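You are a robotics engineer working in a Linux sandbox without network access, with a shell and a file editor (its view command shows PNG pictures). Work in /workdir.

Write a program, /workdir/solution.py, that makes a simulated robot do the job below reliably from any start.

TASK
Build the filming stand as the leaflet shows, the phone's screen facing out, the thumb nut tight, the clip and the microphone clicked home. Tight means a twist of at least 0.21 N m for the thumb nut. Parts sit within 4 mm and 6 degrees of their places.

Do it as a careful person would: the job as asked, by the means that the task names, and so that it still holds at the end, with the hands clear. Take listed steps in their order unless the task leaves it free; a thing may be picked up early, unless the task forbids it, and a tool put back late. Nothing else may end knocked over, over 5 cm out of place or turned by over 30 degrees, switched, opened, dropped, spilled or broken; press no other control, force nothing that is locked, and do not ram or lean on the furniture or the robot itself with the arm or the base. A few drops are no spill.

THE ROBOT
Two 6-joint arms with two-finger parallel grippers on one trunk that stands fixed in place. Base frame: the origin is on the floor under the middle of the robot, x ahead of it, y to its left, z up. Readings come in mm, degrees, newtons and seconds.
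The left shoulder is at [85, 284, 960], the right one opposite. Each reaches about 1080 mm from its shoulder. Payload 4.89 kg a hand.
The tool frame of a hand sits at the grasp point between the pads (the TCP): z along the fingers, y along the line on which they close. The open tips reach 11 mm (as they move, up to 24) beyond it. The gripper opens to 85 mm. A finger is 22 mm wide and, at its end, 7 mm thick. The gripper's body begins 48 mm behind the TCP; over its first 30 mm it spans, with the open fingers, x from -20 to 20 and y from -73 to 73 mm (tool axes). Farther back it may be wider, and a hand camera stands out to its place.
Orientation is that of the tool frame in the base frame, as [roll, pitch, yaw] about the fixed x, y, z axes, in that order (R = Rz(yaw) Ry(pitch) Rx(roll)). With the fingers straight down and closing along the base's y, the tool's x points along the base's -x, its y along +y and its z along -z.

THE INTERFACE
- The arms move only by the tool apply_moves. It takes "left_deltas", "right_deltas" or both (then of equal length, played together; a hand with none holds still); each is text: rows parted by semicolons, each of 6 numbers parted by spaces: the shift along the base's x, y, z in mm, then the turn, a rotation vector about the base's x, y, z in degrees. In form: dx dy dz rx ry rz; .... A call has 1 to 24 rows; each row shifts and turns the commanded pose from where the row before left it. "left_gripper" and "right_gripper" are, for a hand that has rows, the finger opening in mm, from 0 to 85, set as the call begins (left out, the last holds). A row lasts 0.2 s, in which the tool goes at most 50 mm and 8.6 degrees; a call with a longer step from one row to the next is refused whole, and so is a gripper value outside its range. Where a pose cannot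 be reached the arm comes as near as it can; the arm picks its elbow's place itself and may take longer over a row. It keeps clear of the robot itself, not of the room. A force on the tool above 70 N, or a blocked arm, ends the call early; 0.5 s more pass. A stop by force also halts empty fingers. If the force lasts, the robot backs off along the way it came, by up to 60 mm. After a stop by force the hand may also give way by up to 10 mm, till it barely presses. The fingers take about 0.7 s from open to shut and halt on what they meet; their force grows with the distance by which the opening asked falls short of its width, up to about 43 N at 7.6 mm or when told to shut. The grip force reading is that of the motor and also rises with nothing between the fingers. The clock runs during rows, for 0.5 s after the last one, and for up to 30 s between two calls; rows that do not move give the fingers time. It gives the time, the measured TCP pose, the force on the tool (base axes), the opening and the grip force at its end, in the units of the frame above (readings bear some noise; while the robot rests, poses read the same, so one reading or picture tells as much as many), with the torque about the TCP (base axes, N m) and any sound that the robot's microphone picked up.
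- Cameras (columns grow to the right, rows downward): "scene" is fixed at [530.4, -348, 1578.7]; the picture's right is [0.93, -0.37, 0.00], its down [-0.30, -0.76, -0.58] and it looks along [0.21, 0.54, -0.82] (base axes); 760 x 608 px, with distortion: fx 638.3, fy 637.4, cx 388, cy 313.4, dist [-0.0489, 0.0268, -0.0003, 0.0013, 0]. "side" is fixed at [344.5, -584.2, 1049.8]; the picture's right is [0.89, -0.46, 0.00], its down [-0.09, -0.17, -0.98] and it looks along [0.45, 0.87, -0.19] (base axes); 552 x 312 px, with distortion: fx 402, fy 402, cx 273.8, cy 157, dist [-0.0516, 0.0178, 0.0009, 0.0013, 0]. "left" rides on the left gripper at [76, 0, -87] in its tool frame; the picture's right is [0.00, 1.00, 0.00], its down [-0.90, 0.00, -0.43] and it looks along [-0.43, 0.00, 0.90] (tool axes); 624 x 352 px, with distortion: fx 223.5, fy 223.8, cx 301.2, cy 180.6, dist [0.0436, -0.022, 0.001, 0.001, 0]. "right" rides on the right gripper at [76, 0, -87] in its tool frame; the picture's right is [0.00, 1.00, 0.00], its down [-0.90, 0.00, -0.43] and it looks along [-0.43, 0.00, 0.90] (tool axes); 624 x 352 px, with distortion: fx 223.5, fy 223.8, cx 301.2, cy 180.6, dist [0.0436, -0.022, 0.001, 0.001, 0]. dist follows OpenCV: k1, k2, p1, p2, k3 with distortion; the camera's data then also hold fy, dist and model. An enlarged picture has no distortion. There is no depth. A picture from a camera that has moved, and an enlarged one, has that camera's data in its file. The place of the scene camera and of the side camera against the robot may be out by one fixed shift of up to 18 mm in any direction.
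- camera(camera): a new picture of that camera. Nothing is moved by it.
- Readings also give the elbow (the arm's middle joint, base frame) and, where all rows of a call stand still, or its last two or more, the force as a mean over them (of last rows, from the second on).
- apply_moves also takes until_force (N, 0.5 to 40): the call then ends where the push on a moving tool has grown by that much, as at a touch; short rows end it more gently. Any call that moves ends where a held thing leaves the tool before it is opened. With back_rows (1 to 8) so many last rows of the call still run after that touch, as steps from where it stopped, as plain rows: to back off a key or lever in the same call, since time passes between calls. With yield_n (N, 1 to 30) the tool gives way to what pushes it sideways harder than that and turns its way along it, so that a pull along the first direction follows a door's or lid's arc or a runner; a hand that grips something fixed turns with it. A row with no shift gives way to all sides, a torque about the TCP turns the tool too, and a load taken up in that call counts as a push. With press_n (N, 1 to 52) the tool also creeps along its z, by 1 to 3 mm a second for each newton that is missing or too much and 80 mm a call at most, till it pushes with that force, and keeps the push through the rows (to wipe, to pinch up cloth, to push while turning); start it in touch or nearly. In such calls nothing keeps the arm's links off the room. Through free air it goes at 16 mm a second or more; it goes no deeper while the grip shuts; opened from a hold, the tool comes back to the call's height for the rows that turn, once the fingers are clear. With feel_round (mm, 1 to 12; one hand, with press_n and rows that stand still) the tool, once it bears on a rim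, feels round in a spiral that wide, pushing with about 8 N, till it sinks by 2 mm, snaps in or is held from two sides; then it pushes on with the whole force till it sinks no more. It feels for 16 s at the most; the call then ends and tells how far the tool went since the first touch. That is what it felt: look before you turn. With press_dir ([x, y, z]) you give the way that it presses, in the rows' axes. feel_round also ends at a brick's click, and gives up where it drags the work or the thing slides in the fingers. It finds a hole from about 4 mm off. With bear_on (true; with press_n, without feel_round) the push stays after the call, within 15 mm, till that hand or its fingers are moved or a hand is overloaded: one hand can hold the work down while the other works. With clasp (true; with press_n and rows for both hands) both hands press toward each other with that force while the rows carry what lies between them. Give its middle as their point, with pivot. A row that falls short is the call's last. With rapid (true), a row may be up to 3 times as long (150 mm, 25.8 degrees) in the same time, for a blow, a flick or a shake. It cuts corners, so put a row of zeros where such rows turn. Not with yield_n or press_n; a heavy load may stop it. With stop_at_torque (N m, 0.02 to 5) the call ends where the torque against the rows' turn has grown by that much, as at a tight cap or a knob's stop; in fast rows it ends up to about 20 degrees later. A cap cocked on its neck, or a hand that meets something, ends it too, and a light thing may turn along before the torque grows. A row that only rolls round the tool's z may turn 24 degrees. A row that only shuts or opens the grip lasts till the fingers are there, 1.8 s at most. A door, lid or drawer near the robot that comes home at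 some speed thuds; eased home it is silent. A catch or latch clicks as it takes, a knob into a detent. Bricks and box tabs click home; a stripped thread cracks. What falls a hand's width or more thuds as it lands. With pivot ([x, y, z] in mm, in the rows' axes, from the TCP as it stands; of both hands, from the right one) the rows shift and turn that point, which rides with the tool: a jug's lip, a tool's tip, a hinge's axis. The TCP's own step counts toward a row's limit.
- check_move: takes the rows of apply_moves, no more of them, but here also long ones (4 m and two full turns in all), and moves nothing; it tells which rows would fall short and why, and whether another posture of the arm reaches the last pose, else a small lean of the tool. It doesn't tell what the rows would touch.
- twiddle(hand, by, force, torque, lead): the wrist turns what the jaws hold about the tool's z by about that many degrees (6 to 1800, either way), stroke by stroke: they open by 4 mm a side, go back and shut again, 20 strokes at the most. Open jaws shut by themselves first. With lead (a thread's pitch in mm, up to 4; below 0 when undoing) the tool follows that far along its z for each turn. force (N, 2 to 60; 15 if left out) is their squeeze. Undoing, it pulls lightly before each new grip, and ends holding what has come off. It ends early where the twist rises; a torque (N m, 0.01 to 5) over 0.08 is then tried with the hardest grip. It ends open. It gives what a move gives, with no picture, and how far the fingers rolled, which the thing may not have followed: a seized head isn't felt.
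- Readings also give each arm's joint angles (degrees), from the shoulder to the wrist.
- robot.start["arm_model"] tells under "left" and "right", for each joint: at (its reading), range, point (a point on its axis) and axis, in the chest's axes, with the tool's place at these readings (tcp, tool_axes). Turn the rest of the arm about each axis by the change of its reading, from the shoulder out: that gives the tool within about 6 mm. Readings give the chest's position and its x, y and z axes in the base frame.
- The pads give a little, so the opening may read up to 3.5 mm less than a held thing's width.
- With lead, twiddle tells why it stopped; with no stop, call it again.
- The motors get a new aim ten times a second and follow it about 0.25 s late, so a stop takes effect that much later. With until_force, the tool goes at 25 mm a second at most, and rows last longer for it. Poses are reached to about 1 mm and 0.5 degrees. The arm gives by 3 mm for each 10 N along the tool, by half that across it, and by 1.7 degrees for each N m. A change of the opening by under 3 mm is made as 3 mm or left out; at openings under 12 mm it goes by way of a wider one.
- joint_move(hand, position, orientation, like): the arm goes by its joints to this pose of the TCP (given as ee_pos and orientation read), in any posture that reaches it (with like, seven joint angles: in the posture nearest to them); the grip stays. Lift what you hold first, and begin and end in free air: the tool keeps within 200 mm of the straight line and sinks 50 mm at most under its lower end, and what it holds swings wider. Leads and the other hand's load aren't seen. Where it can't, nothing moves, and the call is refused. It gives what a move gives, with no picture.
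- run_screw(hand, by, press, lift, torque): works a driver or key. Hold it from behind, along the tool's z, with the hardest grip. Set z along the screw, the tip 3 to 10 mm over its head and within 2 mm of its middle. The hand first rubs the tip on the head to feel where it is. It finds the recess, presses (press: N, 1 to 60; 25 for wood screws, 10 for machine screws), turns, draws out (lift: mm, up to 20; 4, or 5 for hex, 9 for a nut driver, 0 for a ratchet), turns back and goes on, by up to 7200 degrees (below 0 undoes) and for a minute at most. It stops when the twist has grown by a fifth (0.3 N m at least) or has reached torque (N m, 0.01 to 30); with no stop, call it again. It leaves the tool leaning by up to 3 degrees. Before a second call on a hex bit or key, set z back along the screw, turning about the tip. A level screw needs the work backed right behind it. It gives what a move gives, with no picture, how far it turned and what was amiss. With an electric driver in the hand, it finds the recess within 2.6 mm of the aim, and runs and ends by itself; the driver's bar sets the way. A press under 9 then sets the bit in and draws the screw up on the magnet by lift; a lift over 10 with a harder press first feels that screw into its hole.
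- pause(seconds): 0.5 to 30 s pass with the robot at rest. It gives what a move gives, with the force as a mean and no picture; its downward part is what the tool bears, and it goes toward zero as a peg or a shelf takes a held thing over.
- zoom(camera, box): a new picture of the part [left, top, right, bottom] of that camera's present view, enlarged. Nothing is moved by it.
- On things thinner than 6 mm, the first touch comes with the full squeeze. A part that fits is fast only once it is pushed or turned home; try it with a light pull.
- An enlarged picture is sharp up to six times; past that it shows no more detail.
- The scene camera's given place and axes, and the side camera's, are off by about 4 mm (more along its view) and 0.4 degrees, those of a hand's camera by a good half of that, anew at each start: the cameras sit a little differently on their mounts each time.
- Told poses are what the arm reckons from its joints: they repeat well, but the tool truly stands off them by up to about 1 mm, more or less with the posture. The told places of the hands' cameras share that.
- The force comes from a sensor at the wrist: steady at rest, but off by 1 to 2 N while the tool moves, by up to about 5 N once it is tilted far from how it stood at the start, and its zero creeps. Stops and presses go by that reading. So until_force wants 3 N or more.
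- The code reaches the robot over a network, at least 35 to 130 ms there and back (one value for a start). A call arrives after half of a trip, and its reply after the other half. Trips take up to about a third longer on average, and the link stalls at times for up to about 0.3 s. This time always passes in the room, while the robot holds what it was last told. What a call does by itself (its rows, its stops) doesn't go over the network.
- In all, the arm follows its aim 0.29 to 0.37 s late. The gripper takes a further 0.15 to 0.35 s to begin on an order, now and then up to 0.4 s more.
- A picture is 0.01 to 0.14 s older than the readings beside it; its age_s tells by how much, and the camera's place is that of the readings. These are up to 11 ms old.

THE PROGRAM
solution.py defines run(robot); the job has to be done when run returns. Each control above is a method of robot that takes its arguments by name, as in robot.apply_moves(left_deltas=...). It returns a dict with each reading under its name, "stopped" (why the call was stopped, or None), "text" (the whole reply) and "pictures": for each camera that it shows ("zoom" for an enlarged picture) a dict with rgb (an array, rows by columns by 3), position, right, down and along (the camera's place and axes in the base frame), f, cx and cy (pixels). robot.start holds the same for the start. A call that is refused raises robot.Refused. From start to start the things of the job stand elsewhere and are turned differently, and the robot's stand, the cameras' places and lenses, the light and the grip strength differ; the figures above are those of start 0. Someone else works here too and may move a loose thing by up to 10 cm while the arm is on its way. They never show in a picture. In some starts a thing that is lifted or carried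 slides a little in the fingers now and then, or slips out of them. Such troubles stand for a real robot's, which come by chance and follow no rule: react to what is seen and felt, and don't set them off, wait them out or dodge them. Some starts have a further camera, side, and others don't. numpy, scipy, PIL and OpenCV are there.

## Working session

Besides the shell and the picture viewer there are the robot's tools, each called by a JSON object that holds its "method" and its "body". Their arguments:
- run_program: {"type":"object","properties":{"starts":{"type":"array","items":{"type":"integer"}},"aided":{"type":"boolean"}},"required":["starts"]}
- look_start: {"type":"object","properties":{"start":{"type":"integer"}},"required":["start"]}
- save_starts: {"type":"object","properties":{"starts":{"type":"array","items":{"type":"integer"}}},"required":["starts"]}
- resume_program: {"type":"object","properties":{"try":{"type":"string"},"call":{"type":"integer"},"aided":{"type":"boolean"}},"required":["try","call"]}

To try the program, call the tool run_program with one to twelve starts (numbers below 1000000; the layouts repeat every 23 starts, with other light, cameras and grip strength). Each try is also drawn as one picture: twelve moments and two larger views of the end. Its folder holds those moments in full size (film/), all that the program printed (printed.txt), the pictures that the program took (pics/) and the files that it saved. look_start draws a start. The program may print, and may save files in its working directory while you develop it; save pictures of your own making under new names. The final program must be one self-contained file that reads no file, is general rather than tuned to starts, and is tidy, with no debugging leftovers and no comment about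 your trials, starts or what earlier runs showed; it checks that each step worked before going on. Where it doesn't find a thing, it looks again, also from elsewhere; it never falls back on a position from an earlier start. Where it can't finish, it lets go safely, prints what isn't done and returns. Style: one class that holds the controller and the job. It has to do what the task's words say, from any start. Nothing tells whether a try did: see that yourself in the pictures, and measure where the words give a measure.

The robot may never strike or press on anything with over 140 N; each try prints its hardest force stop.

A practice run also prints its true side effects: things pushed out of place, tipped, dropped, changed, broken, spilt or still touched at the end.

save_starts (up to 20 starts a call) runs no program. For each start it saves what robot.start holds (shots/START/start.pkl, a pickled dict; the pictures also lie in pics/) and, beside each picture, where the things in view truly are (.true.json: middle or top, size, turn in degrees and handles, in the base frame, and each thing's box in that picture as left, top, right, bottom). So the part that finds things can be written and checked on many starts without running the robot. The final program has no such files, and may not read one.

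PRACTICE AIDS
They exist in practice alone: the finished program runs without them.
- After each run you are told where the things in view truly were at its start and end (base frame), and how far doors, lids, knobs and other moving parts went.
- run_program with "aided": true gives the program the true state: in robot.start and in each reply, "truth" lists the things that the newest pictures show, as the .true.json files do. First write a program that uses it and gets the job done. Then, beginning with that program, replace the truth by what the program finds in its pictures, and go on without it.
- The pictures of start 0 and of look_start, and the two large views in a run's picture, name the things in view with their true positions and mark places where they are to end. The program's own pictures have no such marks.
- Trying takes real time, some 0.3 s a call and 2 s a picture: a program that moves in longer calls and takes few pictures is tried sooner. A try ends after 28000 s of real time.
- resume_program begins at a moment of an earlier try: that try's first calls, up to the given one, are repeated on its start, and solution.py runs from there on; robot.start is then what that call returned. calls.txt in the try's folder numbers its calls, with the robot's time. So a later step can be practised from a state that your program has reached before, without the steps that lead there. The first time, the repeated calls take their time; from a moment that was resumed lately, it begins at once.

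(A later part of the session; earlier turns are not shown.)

```bash
cd /workdir; cat src/z_job.py | sed -n 1,420p
```

```text
# ---------------------------------------------------------------- the job

SEARCH_ORDER = ('leaflet', 'base', 'bar', 'rest', 'phone', 'filter', 'bank', 'cradle', 'battery', 'foam',
                'nut', 'clip', 'mic', 'light', 'pole')
# How far a camera's pose may be off: as told, once it is calibrated, and against its own hand.
AS_TOLD = {'left': (2, 2, 4.5, 0.2, 0.2, 0.2), 'right': (2, 2, 4.5, 0.2, 0.2, 0.2), 'scene': (4, 4, 12, 0.3, 0.3, 0.3)}
CALIBRATED = dict.fromkeys(AS_TOLD, (1.5, 1.5, 2, 0.12, 0.12, 0.12))
OWN_CAMERA = (0.6, 0.6, 1.0, 0.08, 0.08, 0.08)
# How far a part's pose may be off: in the fingers (tool axes), and on the stand.
IN_HAND = (2.5, 0.3, 2.5, 0.4, 4, 0.5)
ON_STAND = (2, 2, 0.7, 0.4, 0.4, 1.5)
IN_SEAT = (2, 2, 4, 2, 2, 3)
# Where else to look for it: slid in the fingers, and pushed aside with the stand.
SLIDES = np.array([shift(x, 0, z) @ turn('y', pitch) for x, z, pitch in
                   product(range(-30, 31, 3), range(-21, 22, 3), range(-24, 25, 3))])
PUSHES = np.array([shift(x, y) @ turn('z', yaw) for x, y, yaw in
                   product(range(-12, 13, 3), range(-12, 13, 3), range(-6, 7, 3))])
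FOUND = 0.33
GIVE = np.array([0.15, 0.15, 0.35])
SNAP_FITS = ('clip', 'mic')
NUT_TORQUE = 0.3
MOST_PUSH = 55.0
# How deep a part has to be in its seat to stay there.
ENGAGED = 8.0
DETOUR = 4.0
SOFT_GRIPS = {'foam': 32.0}
# Parts that pass close by a taller neighbour come in from this far off along their y axis.
BYPASS = {'phone': -20, 'battery': 20}
SLACK = {'clip': 5.0, 'mic': 5.0}


class StandBuilder:
    """Controls the robot and builds the stand."""

    def __init__(self, robot):
        self.robot, self.reading = robot, robot.start
        self.lenses = robot.start['pictures']
        self.mount_errors = dict.fromkeys(AS_TOLD, np.eye(4))
        self.whites = dict.fromkeys(AS_TOLD, np.array([180.0, 169, 150]))
        self.table = None
        self.things = {}
        self.clutter = []
        self.mounted = []
        self.held = None
        self.just_seen = set()
        self.clicked = self.slipped = self.tight = self.screen_known = False
        self.free = np.zeros(3)
        self.setbacks = {name: np.zeros((2, len(grips.pose))) for name, grips in GRIPS.items()}

    # ---- readings and simple moves

    def call(self, control, **arguments):
        self.reading = getattr(self.robot, control)(**arguments)
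        self.clicked |= any(sound in self.reading['text'] for sound in ('heard: snap', 'heard: click'))
        self.slipped |= 'left the tool' in (self.reading['stopped'] or '')
        return self.reading['stopped']

    def tool(self, hand):
        rotation = Rotation.from_euler('xyz', self.reading[hand + '_orientation'], degrees=True)
        return frame(rotation.as_matrix(), self.reading[hand + '_ee_pos'])

    def joints(self, hand):
        return np.delete(self.reading[hand + '_joint angles'], 2)

    def width(self, hand):
        return float(np.clip(self.reading[hand + '_width'], 0, 85))

    def force(self, hand):
        return np.array(self.reading[hand + '_wrist_force'])

    def rows(self, hand, steps, **options):
        text = '; '.join(' '.join(f'{number:.3f}' for number in step) for step in steps)
        return self.call('apply_moves', **{hand + '_deltas': text}, **options)

    def nudge(self, hand, way, **options):
        return self.rows(hand, [np.r_[way, 0, 0, 0] / 2] * 2, **options)

    def follow(self, hand, poses, **options):
        """Leads the tool through poses, one row each; returns why it was stopped, if it was."""
        for first in range(0, len(poses), 24):
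            path = [self.tool(hand), *poses[first:first + 24]]
            steps = np.array([pose_step(start, end) for start, end in zip(path, path[1:])])
            if np.linalg.norm(steps[0, :3]) > 49 or np.linalg.norm(steps[0, 3:]) > 8.5:
                return 'the tool is off its path'
            stopped = self.rows(hand, steps, **options)
            if stopped:
                return stopped
        return None

    def line(self, hand, goal, pace=15.0, **options):
        """Moves the tool straight to a pose, by pace (mm) a row."""
        start = self.tool(hand)
        step = pose_step(start, goal)
        count = int(max(np.linalg.norm(step[:3]) / pace, np.linalg.norm(step[3:]) / 5)) + 1
        return self.follow(hand, [apply_step(start, step * (i + 1) / count) for i in range(count)], **options)

    def settle(self, hand, goal):
        """Works off the small sideways error that friction in the joints leaves."""
        for _ in range(5):
            error = goal[:3, 3] - self.tool(hand)[:3, 3]
            if np.hypot(*error[:2]) < 0.35:
                return
            self.nudge(hand, 0.6 * error)

    def ease(self, hand):
        """Gives way till the force on the tool is about what it was in free air."""
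        for _ in range(3):
            extra = self.force(hand) - self.free
            if np.linalg.norm(extra) < 4:
                return
            self.nudge(hand, 0.8 * GIVE * extra)

    def grip(self, hand, opening):
        """Sets the fingers' opening and waits till they stand."""
        self.rows(hand, np.zeros((4, 6)), **{hand + '_gripper': float(opening)})
        for _ in range(3):
            before = self.width(hand)
            if abs(before - opening) < 1 or self.reading[hand + '_finger_force'] > 25:
                return
            self.call('pause', seconds=0.5)
            if abs(self.width(hand) - before) < 0.3:
                return

    # ---- moving through the room

    def known(self):
        """The poses of all things, a held one included."""
        if self.held is None:
            return dict(self.things)
        return self.things | {self.held.name: self.tool(self.held.hand) @ inverse(self.held.grip)}

    def tool_balls(self, hand):
        balls = hand_balls(self.width(hand))
        if self.held is None or self.held.hand != hand:
            return balls
        part = PART_BALLS[self.held.name]
        return np.vstack([np.c_[place(inverse(self.held.grip), part[:, :3]), part[:, 3]], balls])

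    def robot_balls(self):
        balls = [arm_balls(hand, self.joints(hand), hand_balls(self.width(hand))) for hand in HANDS]
        return tuple(map(np.concatenate, zip(*balls)))

    def obstacles(self, things):
        """The room and some things in it, as a list of (shape, pose)."""
        return ([(shape, np.eye(4)) for shape in TRUNK] + [(shape, self.table) for shape in ROOM + self.clutter]
                + [(SHAPES[name], pose) for name, pose in things.items()])

    def surroundings(self, hand, others=()):
        """All that an arm has to keep clear of; others are postures that the other arm is going to take."""
        postures = [self.joints(OTHER[hand]), *others]
        return self.obstacles(self.things) + [arm_obstacle(OTHER[hand], postures)]

    def travel(self, hand, goal):
        """Takes an arm to a posture through free air; tells whether it got there."""
        path = plan_path(hand, self.joints(hand), goal, self.tool_balls(hand), self.surroundings(hand),
                         TABLE_HEIGHT + 165)
        if path is None or self.follow(hand, thin_out(tool_pose(hand, path))):
            return False
        return np.linalg.norm(self.tool(hand)[:3, 3] - tool_pose(hand, goal)[:3, 3]) < 10

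    def park(self, hand, others=()):
        """Takes an arm well out of the way."""
        postures = parking_postures(hand)
        postures = postures[arm_gap(hand, postures, self.tool_balls(hand), self.surroundings(hand, others)) > 25]
        outward = (tool_pose(hand, postures) @ SIDE[hand])[:, 1, 3] * SIDE[hand][1, 1]
        costs = strain(postures) + np.abs(postures - self.joints(hand)).sum(1) / 300 + np.abs(outward + 520) / 150
        return any(self.travel(hand, postures[i]) for i in np.argsort(costs)[:4])

    def reach(self, hand, pose):
        """Takes the tool to a pose through free air, parking the other arm if it is in the way."""
        goal = joints_for(hand, pose)
        if np.isnan(goal[0]):
            return False
        if clearance(*arm_balls(hand, goal, self.tool_balls(hand)), self.surroundings(hand)[-1:]) > 15:
            if self.travel(hand, goal):
                return True
        if self.held and not self.holding():
            return False
        self.park(OTHER[hand], np.linspace(self.joints(hand), goal, 4)[1:])
        return self.travel(hand, goal)

    # ---- pictures

    def camera(self, source):
        lens = self.lenses[source]
        if source in HANDS:
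            return self.tool(source) @ HAND_CAMERA @ self.mount_errors[source]
        told = frame(np.c_[lens['right'], lens['down'], lens['along']], lens['position'])
        return rigid(told) @ self.mount_errors[source]

    def view(self, source, boxes):
        """A view made of enlargements of some boxes, given as fractions of the camera's picture."""
        size = np.tile(self.lenses[source]['rgb'].shape[1::-1], 2)
        tiles = [self.robot.zoom(camera=source, box=[round(float(v), 1) for v in box * size])['pictures']['zoom']
                 for box in np.asarray(boxes)]
        view = make_view(source, stitch(tiles) if len(tiles) > 1 else tiles[0], self.camera(source),
                         *self.robot_balls(), self.known())
        white = None if self.table is None else table_white(view, self.table)
        view.white = self.whites[source] if white is None else white
        return view

    def panorama(self, source):
        return self.view(source, [(x, y, x + 0.52, y + 0.52) for x, y in product((0, 0.48), repeat=2)])

    def close_views(self, points, sources=tuple(AS_TOLD)):
        """An enlarged view of some points from each camera that has them in sight."""
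        views = []
        for source in sources:
            camera = self.camera(source)
            spots = picture_spots(self.lenses[source], place(inverse(camera), points))
            seen = ((spots > 0) & (spots < 1)).all(1) & past_balls(points, camera[:3, 3], *self.robot_balls())
            if seen.mean() > 0.25:
                low, high = spots[seen].min(0), spots[seen].max(0)
                half = np.clip(0.57 * (high - low).max(), 1 / 12, 0.5)
                middle = ((low + high) / 2).clip(half, 1 - half)
                views.append(self.view(source, [np.r_[middle - half, middle + half]]))
        return views

    def go_and_watch(self, hand, points, distances, elevations, shunned=(), others=()):
        """Takes a hand to where its camera sees most of some points, from another side than some shunned eyes.

        others: postures that the other arm is going to take, the first one while it is watched.
        """
        target, now = points.mean(0), self.joints(hand)
        postures, cameras = viewpoints(hand, target, distances, elevations)
        postures, cameras = np.vstack([[now], postures]), np.vstack([[self.camera(hand)], cameras])
        eyes, spots = cameras[:, :3, 3], picture_spots(self.lenses[hand], place(inverse(cameras), points))
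        seen = ((spots > 0.05) & (spots < (0.95, 0.85))).all(-1)
        costs = (strain(postures) + np.abs(postures - now).sum(1) / 500
                 + np.linalg.norm(eyes - target, axis=1) / 400 + 4 * (1 - seen.mean(1)))
        costs[0] -= 0.2
        for eye in shunned:
            costs += 5 * np.exp(-np.linalg.norm(unit(eyes - target) - unit(eye - target), axis=1) / 0.25)
        best = np.argsort(costs)[:900]
        best = best[arm_gap(hand, postures[best], self.tool_balls(hand), self.surroundings(hand, others)) > 25][:80]
        other = OTHER[hand]
        balls = arm_balls(other, others[0] if len(others) else self.joints(other), hand_balls(self.width(other)))
        for i in best:
            own = arm_balls(hand, postures[i], self.tool_balls(hand))
            costs[i] += 4 * np.mean(seen[i] & ~(past_balls(points, eyes[i], *balls) & past_balls(points, eyes[i], *own)))
        return any(i == 0 or self.travel(hand, postures[i]) for i in sorted(best, key=costs.__getitem__)[:4])

    # ---- finding the parts

    def survey(self):
        """Finds the table and looks it over from several sides."""
        views = [self.panorama(source) for source in ('scene', *HANDS)]
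        self.table = find_table(views)[0]
        self.clutter = UNSURVEYED
        for hand, across in zip(HANDS, (-400, 0)):
            area = grid(np.linspace(-280, 280, 6) + across, np.linspace(-330, 150, 5)).reshape(-1, 3)
            for _ in range(2):
                eyes = [view.camera[:3, 3] for view in views if view.source in HANDS]
                if self.go_and_watch(hand, place(self.table, area), (400, 470, 550, 650), (45, 55, 65, 75, 85), eyes):
                    views.append(self.panorama(hand))
        return views

    def search(self, name, views, around=None, radius=0.0, fallen=False, mounts=None):
        """The best pose for a thing on the table, or near a point of it, and its score."""
        cell = 10.0 if name == 'leaflet' else 5.0 if around is None else 4.0
        spots = place(self.table, grid(np.arange(-670, 670, cell), np.arange(-355, 355, cell))).reshape(-1, 3)[:, :2]
        if around is not None:
            spots = spots[np.linalg.norm(spots - around[:2], axis=1) < radius]
        found, rough = [(None, 0.0)], [np.zeros((0, 4, 4))]
        for resting in RESTING[name] if fallen else AS_LAID_OUT.get(name, [np.eye(4)]):
            for rise in (0, 10, 20) if fallen else (0,):
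                poses = table_poses(name, shift(z=rise) @ resting, spots, views, cell)
                rough.append(front_runners(name, poses, views, cell, 6) if len(poses) else poses)
                if rise == 0:
                    found.append(best_pose(name, rough[-1], views, play(name, resting), cell, mounts))
        if fallen:
            pose, score = propped_pose(name, np.vstack(rough), views, mounts)
            found.append((pose, score - 0.04))
        if name in SLOT_PARTS and 'rest' in self.things:
            found.append(best_pose(name, slot_poses(self.things['rest']), views, SLOTTED, 3.0, mounts))
        return max(found, key=lambda result: result[1])

    def calibrate(self, views):
        """Fits the cameras' mounting errors together with the poses of the things found so far."""
        guesses = [guess(name, pose, play(name, pose), views) for name, pose in without(self.things, 'leaflet').items()]
        errors = fit(guesses, AS_TOLD, reach=4)
        self.things.update({item.name: item.pose for item in guesses})
        self.correct(views, errors)

    def correct(self, views, errors):
        for source, error in errors.items():
            self.mount_errors[source] = self.mount_errors[source] @ error
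            for view in views:
                if view.source == source:
                    view.camera = view.camera @ error

    def take_stock(self, views):
        """Finds the parts and all else on the table, and calibrates the cameras by them."""
        for source in AS_TOLD:
            whites = [table_white(view, self.table) for view in views if view.source == source]
            whites = [white for white in whites if white is not None]
            if whites:
                self.whites[source] = np.median(whites, axis=0)
        for view in views:
            view.things, view.white = self.things, self.whites[view.source]
        fixed, views = views[0], views[:0:-1]
        for name in SEARCH_ORDER:
            pose, score = self.search(name, views, mounts=AS_TOLD if name in SEARCH_ORDER[:3] else None)
            if score > FOUND:
                self.things[name] = pose
            if name == 'rest':
                self.calibrate(views)
            if name == 'clip':
                self.correct([fixed], {'scene': camera_shift(fixed, without(self.things, 'leaflet'))})
                views.append(fixed)
                self.calibrate(views)
        self.calibrate(views)
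        self.clutter = find_clutter(views, self.table)

    def nearest_hands(self, point):
        return sorted(HANDS, key=lambda hand: np.linalg.norm(place(SIDE[hand], ARM_FOOT) - point))

    def look_for(self, name, around=None):
        """Looks from new sides for a part that isn't where it was thought to be, in any pose."""
        for part in (name, *self.mounted) if name == 'base' else (name,):
            self.things.pop(part, None)
        views = []
        middles = [around] * 2 if around is not None else []
        for middle in middles + [place(self.table, (x, -130, 0)) for x in (-430, -150, 130, -430, -150, 130)]:
            eyes = [view.camera[:3, 3] for view in views]
            for hand in self.nearest_hands(middle):
                if self.go_and_watch(hand, patch(middle), (280, 350, 430, 550), (40, 55, 70, 85), eyes):
                    views.insert(0, self.panorama(hand))
                    break
            if len(views) >= 2:
                near = around if len(views) == 2 else None
                pose, score = self.search(name, views[:4], near, 250, fallen=name != 'base')
                if score > FOUND + 0.1:
                    break
        else:
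            raise RuntimeError(f'the {name} is nowhere to be seen')
        self.things[name] = pose
        self.things.update((part, self.seat_of(part)) for part in self.mounted if part not in self.things)
        self.just_seen.add(name)
        self.screen_known &= name != 'phone'

    def displaced(self, hand, name):
        """Those of a part and its loose neighbours that seem to have been moved."""
        here, names = self.things[name][:3, 3], set()
        views = [self.view(hand, [(0, 0, 1, 1)]), *self.close_views(patch(here), ['scene'])]
        for other, pose in without(self.things, 'leaflet', *self.just_seen, *self.mounted).items():
            (score,), (shown,) = evidence(other, pose[None], views, 3.0)
            if other == name or (np.linalg.norm(pose[:3, 3] - here) < 220 and shown > 0.3 and score < 0.35):
                found, merit = self.search(other, views, place(pose, CORES[other][0]), 125)
                if merit > FOUND + 0.1 and evidence(other, found[None], views, 3.0)[0][0] > score + 0.12:
                    names.add(other)
        return names

    def face_phone(self):
        """Makes sure which face of the phone is its screen."""
        pose, votes = self.things['phone'], 0.0
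        face = place(pose, grid(np.linspace(-66, 66, 4), np.array([30, 60.0])).reshape(-1, 3)[:, [0, 2, 1]])
        eyes = list(place(pose, [(300, 0, 200), (-300, 0, 200), (200, 0, 300), (-200, 0, 300), (0, 0, 300)]))
        hands = self.nearest_hands(pose[:3, 3])
        for hand in hands[0], *hands, *hands:
            if self.go_and_watch(hand, face, (250, 330, 430), (25, 35, 45), eyes):
                view = self.view(hand, [(0, 0, 1, 1)])
                eyes.append(view.camera[:3, 3])
                votes += screen_votes(pose, view)
                if abs(votes) > 0.45:
                    break
        self.things['phone'], self.screen_known = pose if votes >= 0 else pose @ turn('z', 180), True

    # ---- planning

    def layout_before(self, name, things):
        """The other things as they will stand when a part's turn comes, and that part's place."""
        things = dict(things)
        for part, (parent, seat, _) in SEATS.items():
            if part == name:
                return self.obstacles(without(things, name)), things[parent] @ seat
            if part not in self.mounted:
                things[part] = things[parent] @ seat

    def next_move(self, name, site=None):
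        """The move of a part to its seat, or else to a spot from which its seat is easier to reach.

        With a site, the part has to make room for the base there.
        """
        later, seat = self.layout_before(name, self.things if site is None else self.things | {'base': site})
        now, here = self.obstacles(without(self.things, name)), self.things[name]
        taking, seating = pick_options(name, here, later), seat_options(name, seat, later)
        direct = taking.cost + seating.cost + self.setbacks[name] + (0 if site is None else np.inf)
        if direct.min() > seating.cost.min() + DETOUR:
            spots = [here] + free_spots(name, self.table, now + later, lean(here) < 10)
            options = [pick_options(name, here, now)] + [grip_options(name, spot, LIFT) for spot in spots[1:]]
            lying, unchecked = lean(np.array(spots)) > 10, np.arange(len(spots)) > 0
            for _ in range(60):
                costs = np.array([option.cost for option in options]) + (lying + 0.3 * unchecked)[:, None, None]
                costs[0] += self.setbacks[name]
                route = cheapest_route(costs, np.r_[direct.min() + lying[0], (costs[1:] + seating.cost).min((1, 2))])
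                if not route:
                    break
                states = [state for state, _, _ in route if unchecked[state]]
                if not states:
                    state, hand, index = route[0]
                    return plan_move(name, hand, index, options[0], options[state], spots[state])
                for state in states:
                    options[state], unchecked[state] = grip_options(name, spots[state], LIFT, now + later), False
        if np.isfinite(direct.min()):
            return plan_move(name, *np.unravel_index(direct.argmin(), direct.shape), taking, seating)
        return None

    def site_cost(self, things, takings, thorough=True):
        """How hard the whole job is in a layout."""
        total = 0.0
        for name, taking in takings.items():
            later, seat = self.layout_before(name, things)
            seating = seat_options(name, seat, later if thorough else None).cost
            if name in SLOT_PARTS and thorough:
                taking = pick_options(name, things[name], later).cost
            detour = np.inf if name in SLOT_PARTS else seating.min() + DETOUR
            total += min((taking + seating).min(), detour, 30) ** 2
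```

```bash
cd /workdir; cat src/z_job.py | sed -n 420,820p
```

```text
            total += min((taking + seating).min(), detour, 30) ** 2
        return total ** 0.5

    def base_move(self, site, things):
        """The move of the base to a site among some things, and its cost."""
        room = self.obstacles(without(things, 'base'))
        taking, leaving = (grip_options('base', pose, LIFT, room, 35) for pose in (self.things['base'], site))
        costs = taking.cost + leaving.cost + self.setbacks['base']
        return plan_move('base', *np.unravel_index(costs.argmin(), costs.shape), taking, leaving, site), costs.min()

    def choose_site(self):
        """Where the base has all seats within reach, and the parts in its way there; None if it stands well."""
        takings = {name: pick_options(name, self.things[name], self.obstacles(without(self.things, name))).cost
                   for name in SEATS}
        best, least, checks = None, self.site_cost(self.things, takings), 0
        if least < 11:
            return None
        loose = {name: self.things[name] for name in SEATS if name not in SLOT_PARTS}
        fixed = self.obstacles(without(self.things, 'base', *loose))
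        for site, effort, blocking in base_sites(self.things['base'], self.table, fixed, loose)[:600]:
            if effort + 6 > least or (checks > 12 and least < 25):
                break
            things = without(self.things, *blocking) | {'base': site}
            if seat_options('nut', self.layout_before('nut', things)[1]).cost.min() > 2:
                continue
            if effort + 1 + self.site_cost(things, takings, False) < least:
                cost, checks = effort + self.base_move(site, things)[1] + self.site_cost(things, takings), checks + 1
                if cost < least:
                    best, least = (site, blocking), cost
        return best

    # ---- handling

    def make_way(self, move):
        """Puts the other arm clear of a move, and where it can watch the seat."""
        name, other = move.name, OTHER[move.hand]
        target = self.layout_before(name, self.things)[1] if move.spot is None else move.spot
        rise = SEATS[name][2] + 8 if move.spot is None else 8
        start, end = self.things[name] @ move.take, target @ move.leave
        postures = joints_for(move.hand, np.array([
            shift(z=rise) @ end, end, shift(z=rise + 50) @ end, end @ shift(z=-move.back),
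            start, start @ shift(z=-move.back), shift(z=170) @ start]))
        postures = postures[~np.isnan(postures[:, 0])]
        if move.spot is None:
            eyes = [(tool_pose(move.hand, postures[0]) @ HAND_CAMERA)[:3, 3], self.camera('scene')[:3, 3]]
            if self.go_and_watch(other, joint_points(name, shift(z=rise) @ target, target),
                                 (220, 300, 400, 520), (10, 25, 40), eyes, postures):
                return
        if arm_gap(other, self.joints(other), self.tool_balls(other), self.surroundings(other, postures)[-1:]) < 20:
            self.park(other, postures)

    def locate(self, hand, name):
        """Measures a loose part from close by; finds it and its neighbours anew if they have been moved."""
        pose = self.things[name]
        part = guess(name, pose, play(name, pose), self.close_views(place(pose, PART_BALLS[name][:, :3])))
        fit([part], CALIBRATED | {hand: (1e-3,) * 6}, reach=3)
        self.things[name] = part.pose
        moved = self.displaced(hand, name) | (set() if part.support > SUPPORTED else {name})
        for other in sorted(moved):
            self.look_for(other, self.things[other][:3, 3])
        return not moved

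    def pick_up(self, move):
        """Grips a part and lifts it; tells whether the hand has it."""
        name, hand = move.name, move.hand
        hover = move.take @ shift(z=-move.back)
        self.grip(hand, move.opening)
        if not self.reach(hand, self.things[name] @ hover):
            return False
        if not self.locate(hand, name):
            move.outdated = True
            return False
        self.just_seen.clear()
        goal = self.things[name] @ move.take
        self.line(hand, self.things[name] @ hover)
        if not self.line(hand, goal, pace=5, until_force=8):
            self.settle(hand, goal)
            off = to_twist(inverse(goal) @ self.tool(hand)) * [1, 0, 1, 0, 1, 0]
            self.grip(hand, SOFT_GRIPS.get(name, 0))
            self.held = SimpleNamespace(name=name, hand=hand, width=move.width, grip=move.leave @ from_twist(off),
                                        origin=goal @ inverse(move.leave), views=[])
            self.slipped = self.clicked = False
            if self.holding():
                del self.things[name]
                self.line(hand, shift(z=LIFT) @ self.tool(hand), pace=8)
                return True
        self.let_go(move)
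        return False

    def holding(self):
        if self.held is None or self.slipped:
            return False
        width = SOFT_GRIPS.get(self.held.name, self.held.width)
        return abs(self.width(self.held.hand) - width) < min(4, 0.7 * width)

    def let_go(self, move):
        """Opens the fingers and draws the hand back."""
        self.held = None
        self.grip(move.hand, opening_for(move.width))
        self.line(move.hand, self.tool(move.hand) @ shift(z=-move.back))

    def host_guess(self, name, views, mounts):
        """A guess at the pose of what a part goes on."""
        parent, seat = SEATS[name][0], self.seat_of(name)
        poses = seat @ PUSHES @ inverse(SEATS[name][1])
        return likeliest(parent, self.things[parent], poses, ON_STAND, views, seat, mounts)

    def gauge(self, target, with_host=False):
        """Measures the held part in the fingers, and also what it goes on; tells whether both showed."""
        name, hand = self.held.name, self.held.hand
        tool, pose, mounts = self.tool(hand), self.known()[name], CALIBRATED | {hand: OWN_CAMERA}
        views = self.close_views(joint_points(name, pose, target))
        part = likeliest(name, pose, tool @ SLIDES @ inverse(self.held.grip), IN_HAND, views, tool, mounts)
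        hosts = [self.host_guess(name, views + self.held.views, mounts)] if with_host else []
        fit([part, *hosts], mounts, reach=3)
        if refuted(part):
            return False
        self.held.grip = inverse(part.pose) @ tool
        for host in hosts:
            if refuted(host):
                self.held.views = []
                self.look_for('base', self.things['base'][:3, 3])
                return False
            self.held.views = self.held.views or [view for view in views if view.source == hand]
            self.move_along(host.name, host.pose @ inverse(self.things[host.name]))
        return True

    def move_along(self, name, motion):
        """Corrects the pose of a part of the stand and of all that sits on it."""
        self.things[name] = rigid(motion @ self.things[name])
        for part in self.mounted:
            if SEATS[part][0] == name:
                self.move_along(part, motion)

    def can_leave(self, pose):
        """Whether the hand, as it now holds the part, can bring it down to a pose and open there."""
        hand, width = self.held.hand, self.held.width
        joints = joints_for(hand, key_poses(pose @ self.held.grip, 30, 20))
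        return np.isfinite(joints).all() and all(
            arm_gap(hand, postures, hand_balls(opening), self.obstacles(self.things)).min() > -1.5
            for postures, opening in ((joints[::2], width), (joints[1::2], opening_for(width))))

    def height_over(self, target):
        return (inverse(target) @ self.known()[self.held.name])[2, 3]

    def lower(self, target, end, force, entry=0.0):
        """Lowers the held part toward a place till it bears on something; slowly where a touch is due."""
        heights = [self.height_over(target)]
        while heights[-1] > end:
            near = heights[-1] < end + 9 or abs(heights[-1] - entry) < 5
            heights.append(max(end, heights[-1] - (1.5 if near else 4)))
        self.follow(self.held.hand, list(target @ shift(z=heights[1:]) @ self.held.grip), until_force=force)
        return self.height_over(target)

    def put_down(self, move, spot, anyhow=False):
        """Stands the held part on a spot; tells whether it did."""
        hand = move.hand
        if not self.reach(hand, shift(z=LIFT) @ spot @ self.held.grip) or not self.holding():
            return False
        if not (self.gauge(spot) and self.can_leave(spot)) and not anyhow:
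            return False
        self.line(hand, shift(z=25) @ spot @ self.held.grip)
        self.settle(hand, shift(z=25) @ spot @ self.held.grip)
        self.free = self.force(hand)
        if not self.line(hand, shift(z=6) @ spot @ self.held.grip, pace=4, until_force=8):
            self.line(hand, shift(z=-6) @ spot @ self.held.grip, pace=1.5, until_force=8)
        if not self.holding() or ((self.known()[move.name] - spot)[2, 3] > 6 and not anyhow):
            self.line(hand, shift(z=LIFT) @ spot @ self.held.grip)
            return False
        self.ease(hand)
        self.things[move.name] = spot
        self.let_go(move)
        return True

    def put_back(self, move):
        """Gets a part that can't go on out of the hand: to where it came from, or to a free spot."""
        origin = self.held.origin
        self.line(move.hand, shift(z=30) @ self.tool(move.hand))
        spots = free_spots(move.name, self.table, self.obstacles(self.things), lean(origin) < 10)
        spots.sort(key=lambda spot: np.linalg.norm(pose_step(origin, spot) * [1, 1, 1, 3, 3, 3]))
        for spot in islice(filter(lambda spot: self.holding() and self.can_leave(spot), [origin, *spots]), 2):
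            if self.put_down(move, spot):
                return
        if self.holding():
            self.put_down(move, origin, anyhow=True)

    def seat_of(self, name):
        return self.things[SEATS[name][0]] @ SEATS[name][1]

    def come_over(self, move):
        """Brings the held part over its seat by way of a pose from which the seat shows."""
        name, hand, depth = move.name, move.hand, SEATS[move.name][2]
        things = self.obstacles(self.things)
        for aside, rise in product((50, 25, 0), (40, 30, 20)):
            above = shift(0, BYPASS.get(name, 0), depth + rise)
            tool = self.seat_of(name) @ above @ self.held.grip
            way = shift(*(unit(tool[:3, 0] * [1, 1, 0])[:, None] * np.linspace(-aside, 0, 4))) @ tool
            joints = joints_for(hand, way)
            if strain(joints).max() < 3 and arm_gap(hand, joints, self.tool_balls(hand), things).min() > 10:
                break
        if not (self.reach(hand, way[0]) and self.holding() and self.gauge(self.seat_of(name), True)):
            return False
        if not self.can_leave(self.seat_of(name) @ shift(z=max(LET_GO[name], depth - ENGAGED))):
            return False
        self.line(hand, self.seat_of(name) @ above @ self.held.grip)
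        return True

    def insert(self, move):
        """Lines the held part up with its seat and lowers it in; tells whether it went in."""
        name, hand = move.name, move.hand
        parent, _, depth = SEATS[name]
        home, end = LET_GO[name] + SLACK.get(name, 2.5), LET_GO[name] - (name != 'filter') * 4
        for attempt in range(3):
            self.line(hand, self.seat_of(name) @ shift(z=depth + 9) @ self.held.grip, pace=5, until_force=8)
            if not self.holding() or not self.gauge(self.seat_of(name), True):
                return False
            entry = self.seat_of(name) @ shift(z=depth + 3) @ self.held.grip
            self.line(hand, entry, pace=4)
            self.settle(hand, entry)
            self.free = self.force(hand)
            height = self.lower(self.seat_of(name), end, 7, depth)
            if attempt and height > max(home, depth - 4) and self.holding():
                self.rows(hand, np.zeros((6, 6)), press_n=9, press_dir=[0, 0, -1], feel_round=4)
                height = self.height_over(self.seat_of(name))
            for force in (12, 20, 30):
                if home < height < depth - 4 and self.holding():
                    self.ease(hand)
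                    self.move_along(parent, shift(*(self.known()[name] - self.seat_of(name))[:2, 3]))
                    height = self.lower(self.seat_of(name), end, force)
            if height <= home or (attempt and height < depth - ENGAGED):
                return self.holding()
        return False

    def press(self, hand, lowest, most):
        """Pushes straight down, harder and harder, till a click is heard, the force is spent or the tool is low."""
        for _ in range(30):
            if self.clicked or (self.force(hand) - self.free)[2] > most or self.tool(hand)[2, 3] < lowest:
                break
            if self.nudge(hand, (0, 0, -1.6)):
                break
        self.ease(hand)

    def press_down(self, move):
        """Presses a part home with the shut fingers."""
        name, hand = move.name, move.hand
        touch = pressing_pose(name, self.seat_of(name), move.leave)
        self.grip(hand, 0)
        if self.reach(hand, shift(z=SEATS[name][2] + 10) @ touch):
            self.free = self.force(hand)
            self.line(hand, shift(z=-3) @ touch, pace=3, until_force=8)
            self.press(hand, touch[2, 3] - 5, MOST_PUSH if name in SNAP_FITS else 25)
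            self.line(hand, shift(z=SEATS[name][2] + 10) @ touch)

    def tighten(self, hand):
        """Screws the nut between the fingers down; tells whether the torque was reached."""
        for _ in range(6):
            self.call('twiddle', hand=hand, by=1800, force=15, torque=NUT_TORQUE, lead=1.25)
            if 'rose to the torque' in self.reading['text']:
                return True
        return False

    def tighten_again(self, move):
        """Takes hold of the nut on its thread and screws it down."""
        tool = self.things['nut'] @ move.leave
        self.grip(move.hand, opening_for(move.width))
        if self.reach(move.hand, tool @ shift(z=-move.back)) and not self.line(move.hand, tool, pace=5, until_force=8):
            self.tight = self.tighten(move.hand)
        self.let_go(move)

    def put_on(self, move):
        """Sets the held part into its seat, drives it home and lets go."""
        name, hand = move.name, move.hand
        if not self.come_over(move) or not self.insert(move):
            return False
        if name in SNAP_FITS:
            self.press(hand, (self.seat_of(name) @ self.held.grip)[2, 3] - 5, MOST_PUSH)
        self.ease(hand)
        if name == 'nut':
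            self.tight = self.tighten(hand)
        self.let_go(move)
        return True

    def offset(self, name):
        """Measures by what shifts and turns a part is off its seat; None if it isn't there."""
        seat, views = self.seat_of(name), []
        self.things[name] = seat
        points = joint_points(name, seat, seat @ shift(z=-15), 200)
        for hand in (None, *self.nearest_hands(seat[:3, 3])):
            eyes = [view.camera[:3, 3] for view in views]
            if hand is None or self.go_and_watch(hand, points, (220, 300, 400), (15, 30, 45), eyes):
                views += self.close_views(points, [hand] if hand else AS_TOLD)
                poses = seat @ shift(z=np.arange(0, SEATS[name][2] + 4, 2))
                part = likeliest(name, seat, poses, IN_SEAT, views, seat, CALIBRATED)
                host = self.host_guess(name, views, CALIBRATED)
                fit([part, host], CALIBRATED, reach=3)
                if part.support > SUPPORTED + 0.07 and part.seen > 50:
                    off = inverse(host.pose @ SEATS[name][1]) @ part.pose
                    self.things[name] = seat @ off
                    return to_twist(off)
        del self.things[name]
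        return None

    def secure(self, move):
        """Checks a part that has been left in its seat and drives it home if need be; tells whether it sits."""
        name = move.name
        for remedies_left in (2, 1, 0):
            off = self.offset(name)
            if off is None or np.linalg.norm(off[:2]) > 4 or np.linalg.norm(off[3:]) > 6:
                return False
            fast = self.tight if name == 'nut' else self.clicked or name not in SNAP_FITS
            if (fast and off[2] < 2.5) or not remedies_left:
                break
            self.tighten_again(move) if name == 'nut' else self.press_down(move)
        if off[2] > 4:
            return False
        if not fast:
            print(f'The {name} is in place, but it is not sure to be fast.')
        self.mounted.append(name)
        return True

    def carry(self, move):
        """Carries out a move; tells whether the part has arrived."""
        name, hand = move.name, move.hand
        self.make_way(move)
        if self.pick_up(move):
            arrived = self.put_on(move) if move.spot is None else self.put_down(move, move.spot)
            if self.holding():
                self.put_back(move)
            if self.holding():
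                raise RuntimeError(f'the {name} can be neither mounted nor put back')
            last_seen = self.tool(hand)[:3, 3]
            if self.held:
                move.outdated = True
                arrived = move.spot is None and np.hypot(*(self.known()[name] - self.seat_of(name))[:2, 3]) < 8
                self.let_go(move)
            if arrived and (move.spot is not None or self.secure(move)):
                return True
            if name not in self.things:
                self.look_for(name, last_seen)
        if not move.outdated:
            self.setbacks[name][HANDS.index(hand), move.index] += 2
        return False

    # ---- the steps

    def bring(self, name, early=False):
        """Mounts a part; if early, only moves it where the growing stand would be in the way."""
        for _ in range(8):
            if name == 'phone' and not self.screen_known:
                self.face_phone()
            move = self.next_move(name)
            if early and (move is None or move.spot is None):
                return
            if move is None:
                raise RuntimeError(f'the {name} is out of reach')
            if self.carry(move) and move.spot is None:
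                return
        raise RuntimeError(f'the {name} would not go on')

    def move_base(self, site, blocking):
        for name in (*blocking, 'base'):
            for _ in range(4):
                move = self.base_move(site, self.things)[0] if name == 'base' else self.next_move(name, site)
                if move and self.carry(move):
                    break
            else:
                raise RuntimeError(f'the {name} could not be moved')

    def build(self):
        self.take_stock(self.survey())
        for name in ('base', *SEATS):
            if name not in self.things:
                self.look_for(name)
        self.face_phone()
        choice = self.choose_site()
        if choice:
            self.move_base(*choice)
        for name in SEATS:
            if name == 'bar':
                for part in list(SEATS)[3:]:
                    if part not in SLOT_PARTS:
                        self.bring(part, early=True)
            self.bring(name)

    def run(self):
        try:
            self.build()
        except (RuntimeError, self.robot.Refused) as trouble:
            print(f'Stopped: {trouble}. Not mounted:', ', '.join(name for name in SEATS if name not in self.mounted))
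        for hand in HANDS:
            self.park(hand)


def run(robot):
    StandBuilder(robot).run()
```

```bash
cd /workdir; cat src/a_head.py src/b_shape.py src/c_parts.py
```

```text
"""Builds the filming stand of the leaflet with a two-armed robot.

Parts are found by fitting edge models to camera pictures. Every grasp and path is
planned against a model of the room, and every step is measured before the next one.
Units are millimetres, degrees and newtons; poses are 4x4 matrices.
"""
from itertools import islice, product
from types import SimpleNamespace

import cv2
import numpy as np
from scipy.spatial import ConvexHull
from scipy.spatial.transform import Rotation


# ---------------------------------------------------------------- rigid motions

def turn(axis, degrees):
    """Pose (or stack of poses) that turns about the x, y or z axis."""
    i, j = {'x': (1, 2), 'y': (2, 0), 'z': (0, 1)}[axis]
    c, s = np.cos(np.radians(degrees)), np.sin(np.radians(degrees))
    pose = np.tile(np.eye(4), np.shape(degrees) + (1, 1))
    pose[..., i, i], pose[..., i, j], pose[..., j, i], pose[..., j, j] = c, -s, s, c
    return pose


def shift(x=0.0, y=0.0, z=0.0):
    origin = np.stack(np.broadcast_arrays(x, y, z), -1)
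    return frame(np.eye(3), origin)


def frame(rotation, origin):
    pose = np.tile(np.eye(4), np.shape(origin)[:-1] + (1, 1))
    pose[..., :3, :3], pose[..., :3, 3] = rotation, origin
    return pose


def inverse(pose):
    back = pose[..., :3, :3].swapaxes(-1, -2)
    return frame(back, -(back @ pose[..., :3, 3:])[..., 0])


def place(pose, points):
    """Points moved by a pose, or by each of a stack of poses."""
    origin = pose[:3, 3] if pose.ndim == 2 else pose[..., None, :3, 3]
    return np.asarray(points, float) @ pose[..., :3, :3].swapaxes(-1, -2) + origin


def from_twist(twist):
    """Pose (or stack of poses) from a shift and a rotation vector."""
    return frame(Rotation.from_rotvec(twist[..., 3:], degrees=True).as_matrix(), twist[..., :3])


def to_twist(pose):
    return np.r_[pose[:3, 3], Rotation.from_matrix(pose[:3, :3]).as_rotvec(degrees=True)]


def rigid(pose):
    """A pose rid of rounding errors."""
    return from_twist(to_twist(pose))


def pose_step(start, end):
    """Shift and turn, along and about the robot's axes, from one pose to another."""
    return to_twist(frame(end[:3, :3] @ start[:3, :3].T, end[:3, 3] - start[:3, 3]))


def apply_step(pose, step):
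    return frame(from_twist(step)[:3, :3] @ pose[:3, :3], pose[:3, 3] + step[:3])


def heading(pose):
    return np.degrees(np.arctan2(pose[..., 1, 0], pose[..., 0, 0]))


def lean(pose):
    """Angle between a pose's z axis and the vertical."""
    return np.degrees(np.arccos(np.clip(pose[..., 2, 2], -1, 1)))


def unit(vectors):
    return vectors / (np.linalg.norm(vectors, axis=-1, keepdims=True) + 1e-12)


# ---------------------------------------------------------------- solid models

def outline(width, depth, z, radius=0.0, steps=4):
    """Corner points of a level rectangle with rounded corners."""
    angles = np.linspace(0, np.pi / 2, steps + 1)
    x = width / 2 - radius + radius * np.cos(angles)
    y = depth / 2 - radius + radius * np.sin(angles)
    return np.vstack([np.c_[a * x, b * y, 0 * x + z] for a, b in product((-1, 1), repeat=2)])


def block(width, depth, low, high, x=0.0, y=0.0, radius=0.0, chamfer=0.0):
    """Upright prism, optionally with rounded corners and a chamfered top."""
    rings = [outline(width, depth, z, radius) for z in (low, high - chamfer)]
    rings.append(outline(width - 2 * chamfer, depth - 2 * chamfer, high, max(radius - chamfer, 0)))
    return np.vstack(rings) + [x, y, 0]


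def pillow(width, depth, low, high, radius, y=0.0):
    """Box with all its edges rounded."""
    rings = []
    for angle in np.linspace(0, np.pi / 2, 5):
        inset, rise = radius * (1 - np.cos(angle)), radius * (1 - np.sin(angle))
        rings += [outline(width - 2 * inset, depth - 2 * inset, z, radius - inset)
                  for z in (low + rise, high - rise)]
    return np.vstack(rings) + [0, y, 0]


def lathe(*profile, x=0.0):
    """Solid of revolution through (diameter, height) pairs."""
    return np.vstack([outline(d, d, z, d / 2, steps=8) for d, z in profile]) + [x, 0, 0]


def convex(points):
    """Face planes and edges (two ends, two face normals) of the hull of some points."""
    hull = ConvexHull(np.unique(np.round(points, 6), axis=0))
    edges = []
    for face, neighbours in enumerate(hull.neighbors):
        for corner, other in enumerate(neighbours):
            normals = hull.equations[[face, other], :3]
            if other > face and normals[0] @ normals[1] < 0.9999:
                edges.append([*hull.points[np.delete(hull.simplices[face], corner)], *normals])
    return SimpleNamespace(planes=np.unique(np.round(hull.equations, 4), axis=0),
                           edges=np.array(edges), corners=hull.points[hull.vertices])


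def depth_inside(solid, points):
    return -(points @ solid.planes[:, :3].T + solid.planes[:, 3]).max(1)


def contains(bodies, points):
    inside = np.zeros(len(points), bool)
    for solid, hole in bodies:
        inside |= (depth_inside(solid, points) > 0) & (hole is None or depth_inside(hole, points) < 0)
    return inside


def edge_samples(solid, spacing):
    """Rows of (point, tangent, one normal, the other normal, length) along all edges."""
    rows = []
    for start, end, one, other in solid.edges:
        length = np.linalg.norm(end - start)
        count = int(np.ceil(length / spacing))
        rows += [[*start + (end - start) * (i + 0.5) / count, *(end - start) / length,
                  *one, *other, length / count] for i in range(count)]
    return np.array(rows)


def model(*pieces, spacing=2.0):
    """Edge model of a union of convex pieces; a pair of pieces is a solid and its hole."""
    bodies = [(convex(p[0]), convex(p[1])) if isinstance(p, tuple) else (convex(p), None)
              for p in pieces]
    rows = np.vstack([edge_samples(s, spacing) for body in bodies for s in body if s is not None])
    point, tangent, one, other = (rows[:, i:i + 3] for i in (0, 3, 6, 9))
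    sharp = (one * other).sum(1) < np.cos(np.radians(24))
    # An edge is real unless the material around it is solid, empty or one flat face.
    middle, across = unit(one + other), unit(one - other)
    ring = np.array([contains(bodies, point + 0.2 * (np.cos(a) * middle + np.sin(a) * across))
                     for a in np.radians(np.arange(3, 360, 15))])
    filled = ring.sum(0)
    real = (filled > 0) & (filled < len(ring)) & (~sharp | (2 * filled != len(ring)))
    corners = np.vstack([solid.corners for solid, _ in bodies])
    return SimpleNamespace(
        bodies=bodies, point=point[real], tangent=tangent[real], one=one[real], other=other[real],
        sharp=sharp[real], weight=rows[real, 12] / spacing, corners=corners, templates={},
        middle=(corners.min(0) + corners.max(0)) / 2, half=np.ptp(corners, axis=0) / 2,
        boxes=np.array([rounded_box(solid.corners) for solid, _ in bodies]))


def rounded_box(corners):
    """Middle, half sizes and radius of the upright edges of the box around some points."""
    middle, half = (corners.min(0) + corners.max(0)) / 2, np.ptp(corners, axis=0) / 2
    gap = half[:2].sum() - np.abs(corners - middle)[:, :2].sum(1).max()
    return np.r_[middle, half, min(gap / (2 - np.sqrt(2)), *half[:2])]


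def crossing(solid, points, rays, grow):
    """Distances along the rays at which they enter and leave a convex solid."""
    gap = points @ solid.planes[:, :3].T + solid.planes[:, 3] - grow
    rate = rays @ solid.planes[:, :3].T + 1e-9
    distance = -gap / rate
    return (np.where(rate < 0, distance, 0).max(1).clip(0), np.where(rate > 0, distance, 1e9).min(1))


def hidden(shape, points, eye, grow=-0.05):
    """Which points the shape hides from the eye, all given in the shape's frame."""
    rays = unit(eye - points)
    near = np.linalg.norm(np.cross(shape.middle - points, rays), axis=1) < np.linalg.norm(shape.half) + 1
    points, rays, blocked = points[near], rays[near], np.zeros(len(points), bool)
    for solid, hole in shape.bodies if near.any() else ():
        enter, leave = crossing(solid, points, rays, grow)
        through = leave > enter
        if hole is not None:
            first, last = crossing(hole, points, rays, 0.02)
            through &= (enter < first) | (leave > last)
        blocked[near] |= through
    return blocked


def visible(shape, eye):
    """Indices of the edge samples that show from the eye, given in the shape's frame."""
    rays = eye - shape.point
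    rim = (rays * shape.one).sum(1) * (rays * shape.other).sum(1) < 0
    index = np.flatnonzero(shape.sharp | rim)
    return index[~hidden(shape, shape.point[index], eye)]



def box_gaps(boxes, points):
    """Signed distance of each point from the nearest of some rounded boxes."""
    beyond = np.abs(points[:, None] - boxes[:, :3]) - boxes[:, 3:6]
    x, y, z = beyond[..., 0] + boxes[:, 6], beyond[..., 1] + boxes[:, 6], beyond[..., 2]
    side = np.hypot(x.clip(0), y.clip(0)) + np.maximum(x, y).clip(None, 0) - boxes[:, 6]
    return (np.hypot(side.clip(0), z.clip(0)) + np.maximum(side, z).clip(None, 0)).min(1)


def clearance(centres, radii, things, far=30.0):
    """Least gap, up to far, between each set of balls and a list of (shape, pose)."""
    gaps, radii = np.full(centres.shape[:-1], far), np.broadcast_to(radii, centres.shape[:-1])
    flat = centres.reshape(-1, 3)
    low, high = flat.min(0, initial=1e6) - radii.max(initial=0), flat.max(0, initial=-1e6) + radii.max(initial=0)
    for shape, pose in things:
        middle, half = place(pose, shape.middle), np.abs(pose[:3, :3]) @ shape.half + far
        if (middle + half > low).all() and (middle - half < high).all():
            local = place(inverse(pose), flat).reshape(centres.shape)
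            beyond = np.abs(local - shape.middle) - shape.half
            near = np.maximum(np.maximum(beyond[..., 0], beyond[..., 1]), beyond[..., 2]) < radii + far
            gaps[near] = np.minimum(gaps[near], box_gaps(shape.boxes, local[near]) - radii[near])
    return gaps.min(-1)


def obstacle(boxes):
    """A shape that is only to be kept clear of, from rows of rounded boxes."""
    low, high = (boxes[:, :3] - boxes[:, 3:6]).min(0), (boxes[:, :3] + boxes[:, 3:6]).max(0)
    return SimpleNamespace(boxes=boxes, middle=(low + high) / 2, half=(high - low) / 2)


def spread_out(points, count):
    """Indices of some points that cover them all evenly."""
    chosen, distance = [], np.full(len(points), np.inf)
    for _ in range(count):
        chosen.append(distance.argmax())
        distance = np.minimum(distance, np.linalg.norm(points - points[chosen[-1]], axis=1))
    return np.array(chosen)

# ---------------------------------------------------------------- the parts
# Each part stands on z = 0 the way it is mounted, its length along x and its front toward -y.

def wall(x, y, z, bevel=None):
    """Box between pairs of limits; bevel = (axis, end, width, height) cuts a lead-in at its top."""
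    corners = np.array(list(product(x, y, z)), float)
    if bevel is None:
        return corners
    axis, end, width, height = bevel
    limits = (x, y)[axis]
    cut = (corners[:, axis] == limits[end]) & (corners[:, 2] == z[1])
    lower, inner = corners[cut] - [0, 0, height], corners[cut].copy()
    inner[:, axis] += width * np.sign(limits[1 - end] - limits[end])
    return np.vstack([corners[~cut], lower, inner])


def both_ends(*pieces):
    return [piece * [side, 1, 1] for piece in pieces for side in (1, -1)]


SHAPES = {
    'base': model(
        block(160, 125, 2.1, 16, radius=18),
        (block(99.3, 29.4, 16, 33.5, y=-36, radius=3), block(94.1, 24.1, 16, 33.5, y=-36)),
        block(21.7, 14.7, 16, 70.9, y=30, chamfer=1.3), spacing=3),
    'bank': model(pillow(91.85, 21.7, 0, 60, 4)),
    'pole': model(
        block(39.7, 31.7, 0, 57, radius=4.4), block(31.9, 24, 57, 119.9, radius=3),
        block(23.7, 11.8, 119.9, 131.4, chamfer=1.35), lathe((7.85, 131.4), (7.85, 141.4), (6, 144))),
    'bar': model(
        (block(265.6, 29.7, 0, 11.9, y=24.6, radius=9), block(24.8, 12.3, 0, 11.9, y=24.6)),
        np.vstack([block(32, 21, 0, 11.9, y=-28.8, radius=8), block(32, 2, 0, 11.9, y=8.75)]),
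        block(20, 8.7, 11.9, 28, y=-23.4, chamfer=1.0),
        block(19.5, 10, 11.9, 28, x=114, y=24.6, chamfer=1.0),
        lathe((6, 11.9), (6, 31), (3.5, 34), x=-114) + [0, 24.6, 0], spacing=2.5),
    'nut': model((lathe((31.7, 5.3), (31.7, 17)), lathe((9.3, 5.3), (9.3, 17))),
                 lathe((26, 0), (26, 5.3)), spacing=1.5),
    'cradle': model(
        block(40, 28, 0, 17.5, radius=4), block(156, 16.8, 17.5, 23.4), block(31.5, 7.7, 17.5, 94.5, y=9.5),
        block(17.8, 7, 94.5, 108.2, y=9.5, chamfer=1),
        *both_ends(wall((74.3, 78), (-8.4, 8.4), (23.4, 47.5), (0, 0, 2, 3)),
                   wall((64.7, 74.3), (-8.4, -4.65), (23.4, 47.5), (1, 1, 2, 3)),
                   wall((64.7, 74.3), (4.65, 8.4), (23.4, 47.5), (1, 0, 2, 3)))),
    'phone': model(pillow(147, 7.4, 0, 70.7, 3)),
    'clip': model(
        (block(27.8, 15.9, 0, 15.6, y=5.5, radius=3), block(18.9, 8.4, 0, 15.6, y=5.5)),
        pillow(27.8, 11.6, 0, 11.6, 1.8, y=-7.65), spacing=1.5),
    'light': model(
        block(50, 44, 0, 18, y=-0.7, radius=4), block(76, 55, 18, 21.1),
        np.vstack([block(71.7, 18.4, 21.1, 67.6, y=-8.55), block(66, 12.6, 67.6, 73.3, y=-8.55)]),
        (block(46.2, 27, 21.1, 43.6, y=14.1), block(39.1, 21.1, 21.1, 43.6, y=14.1)),
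        *both_ends(wall((32.75, 38), (-27.5, -17.75), (21.1, 57.7), (0, 0, 3.3, 6)),
                   wall((26.85, 32.75), (-27.5, -22.4), (21.1, 57.7), (1, 1, 3.3, 6)))),
    'battery': model(pillow(38, 19.6, 0, 55.7, 3)),
    'filter': model(pillow(64.2, 2.7, 0, 61.85, 0.7)),
    'mic': model(lathe((27.7, 0), (27.7, 11.7)), lathe((18, 11.7), (18, 57.7)),
                 lathe((17.1, 57.7), (17.1, 79.9), (12.2, 83.7))),
    'foam': model(lathe((36, 0), (36, 29), (35.2, 33.5), (33, 38), (29.2, 41.8), (24, 44.7), (17, 46.3), (8, 47))),
    'rest': model(
        wall((-60, 60), (-35, 35), (0, 6)), wall((-60, 60), (-35, -25), (6, 22)),
        wall((-60, 60), (-15, 17), (6, 22)), wall((-60, 60), (22, 35), (6, 22)), spacing=3),
    'leaflet': model(wall((-210, 210), (0, 2), (0, 299)), spacing=8),
    'table': model(wall((-670, 670), (-355, 355), (-1, 0)), spacing=10),
}
```

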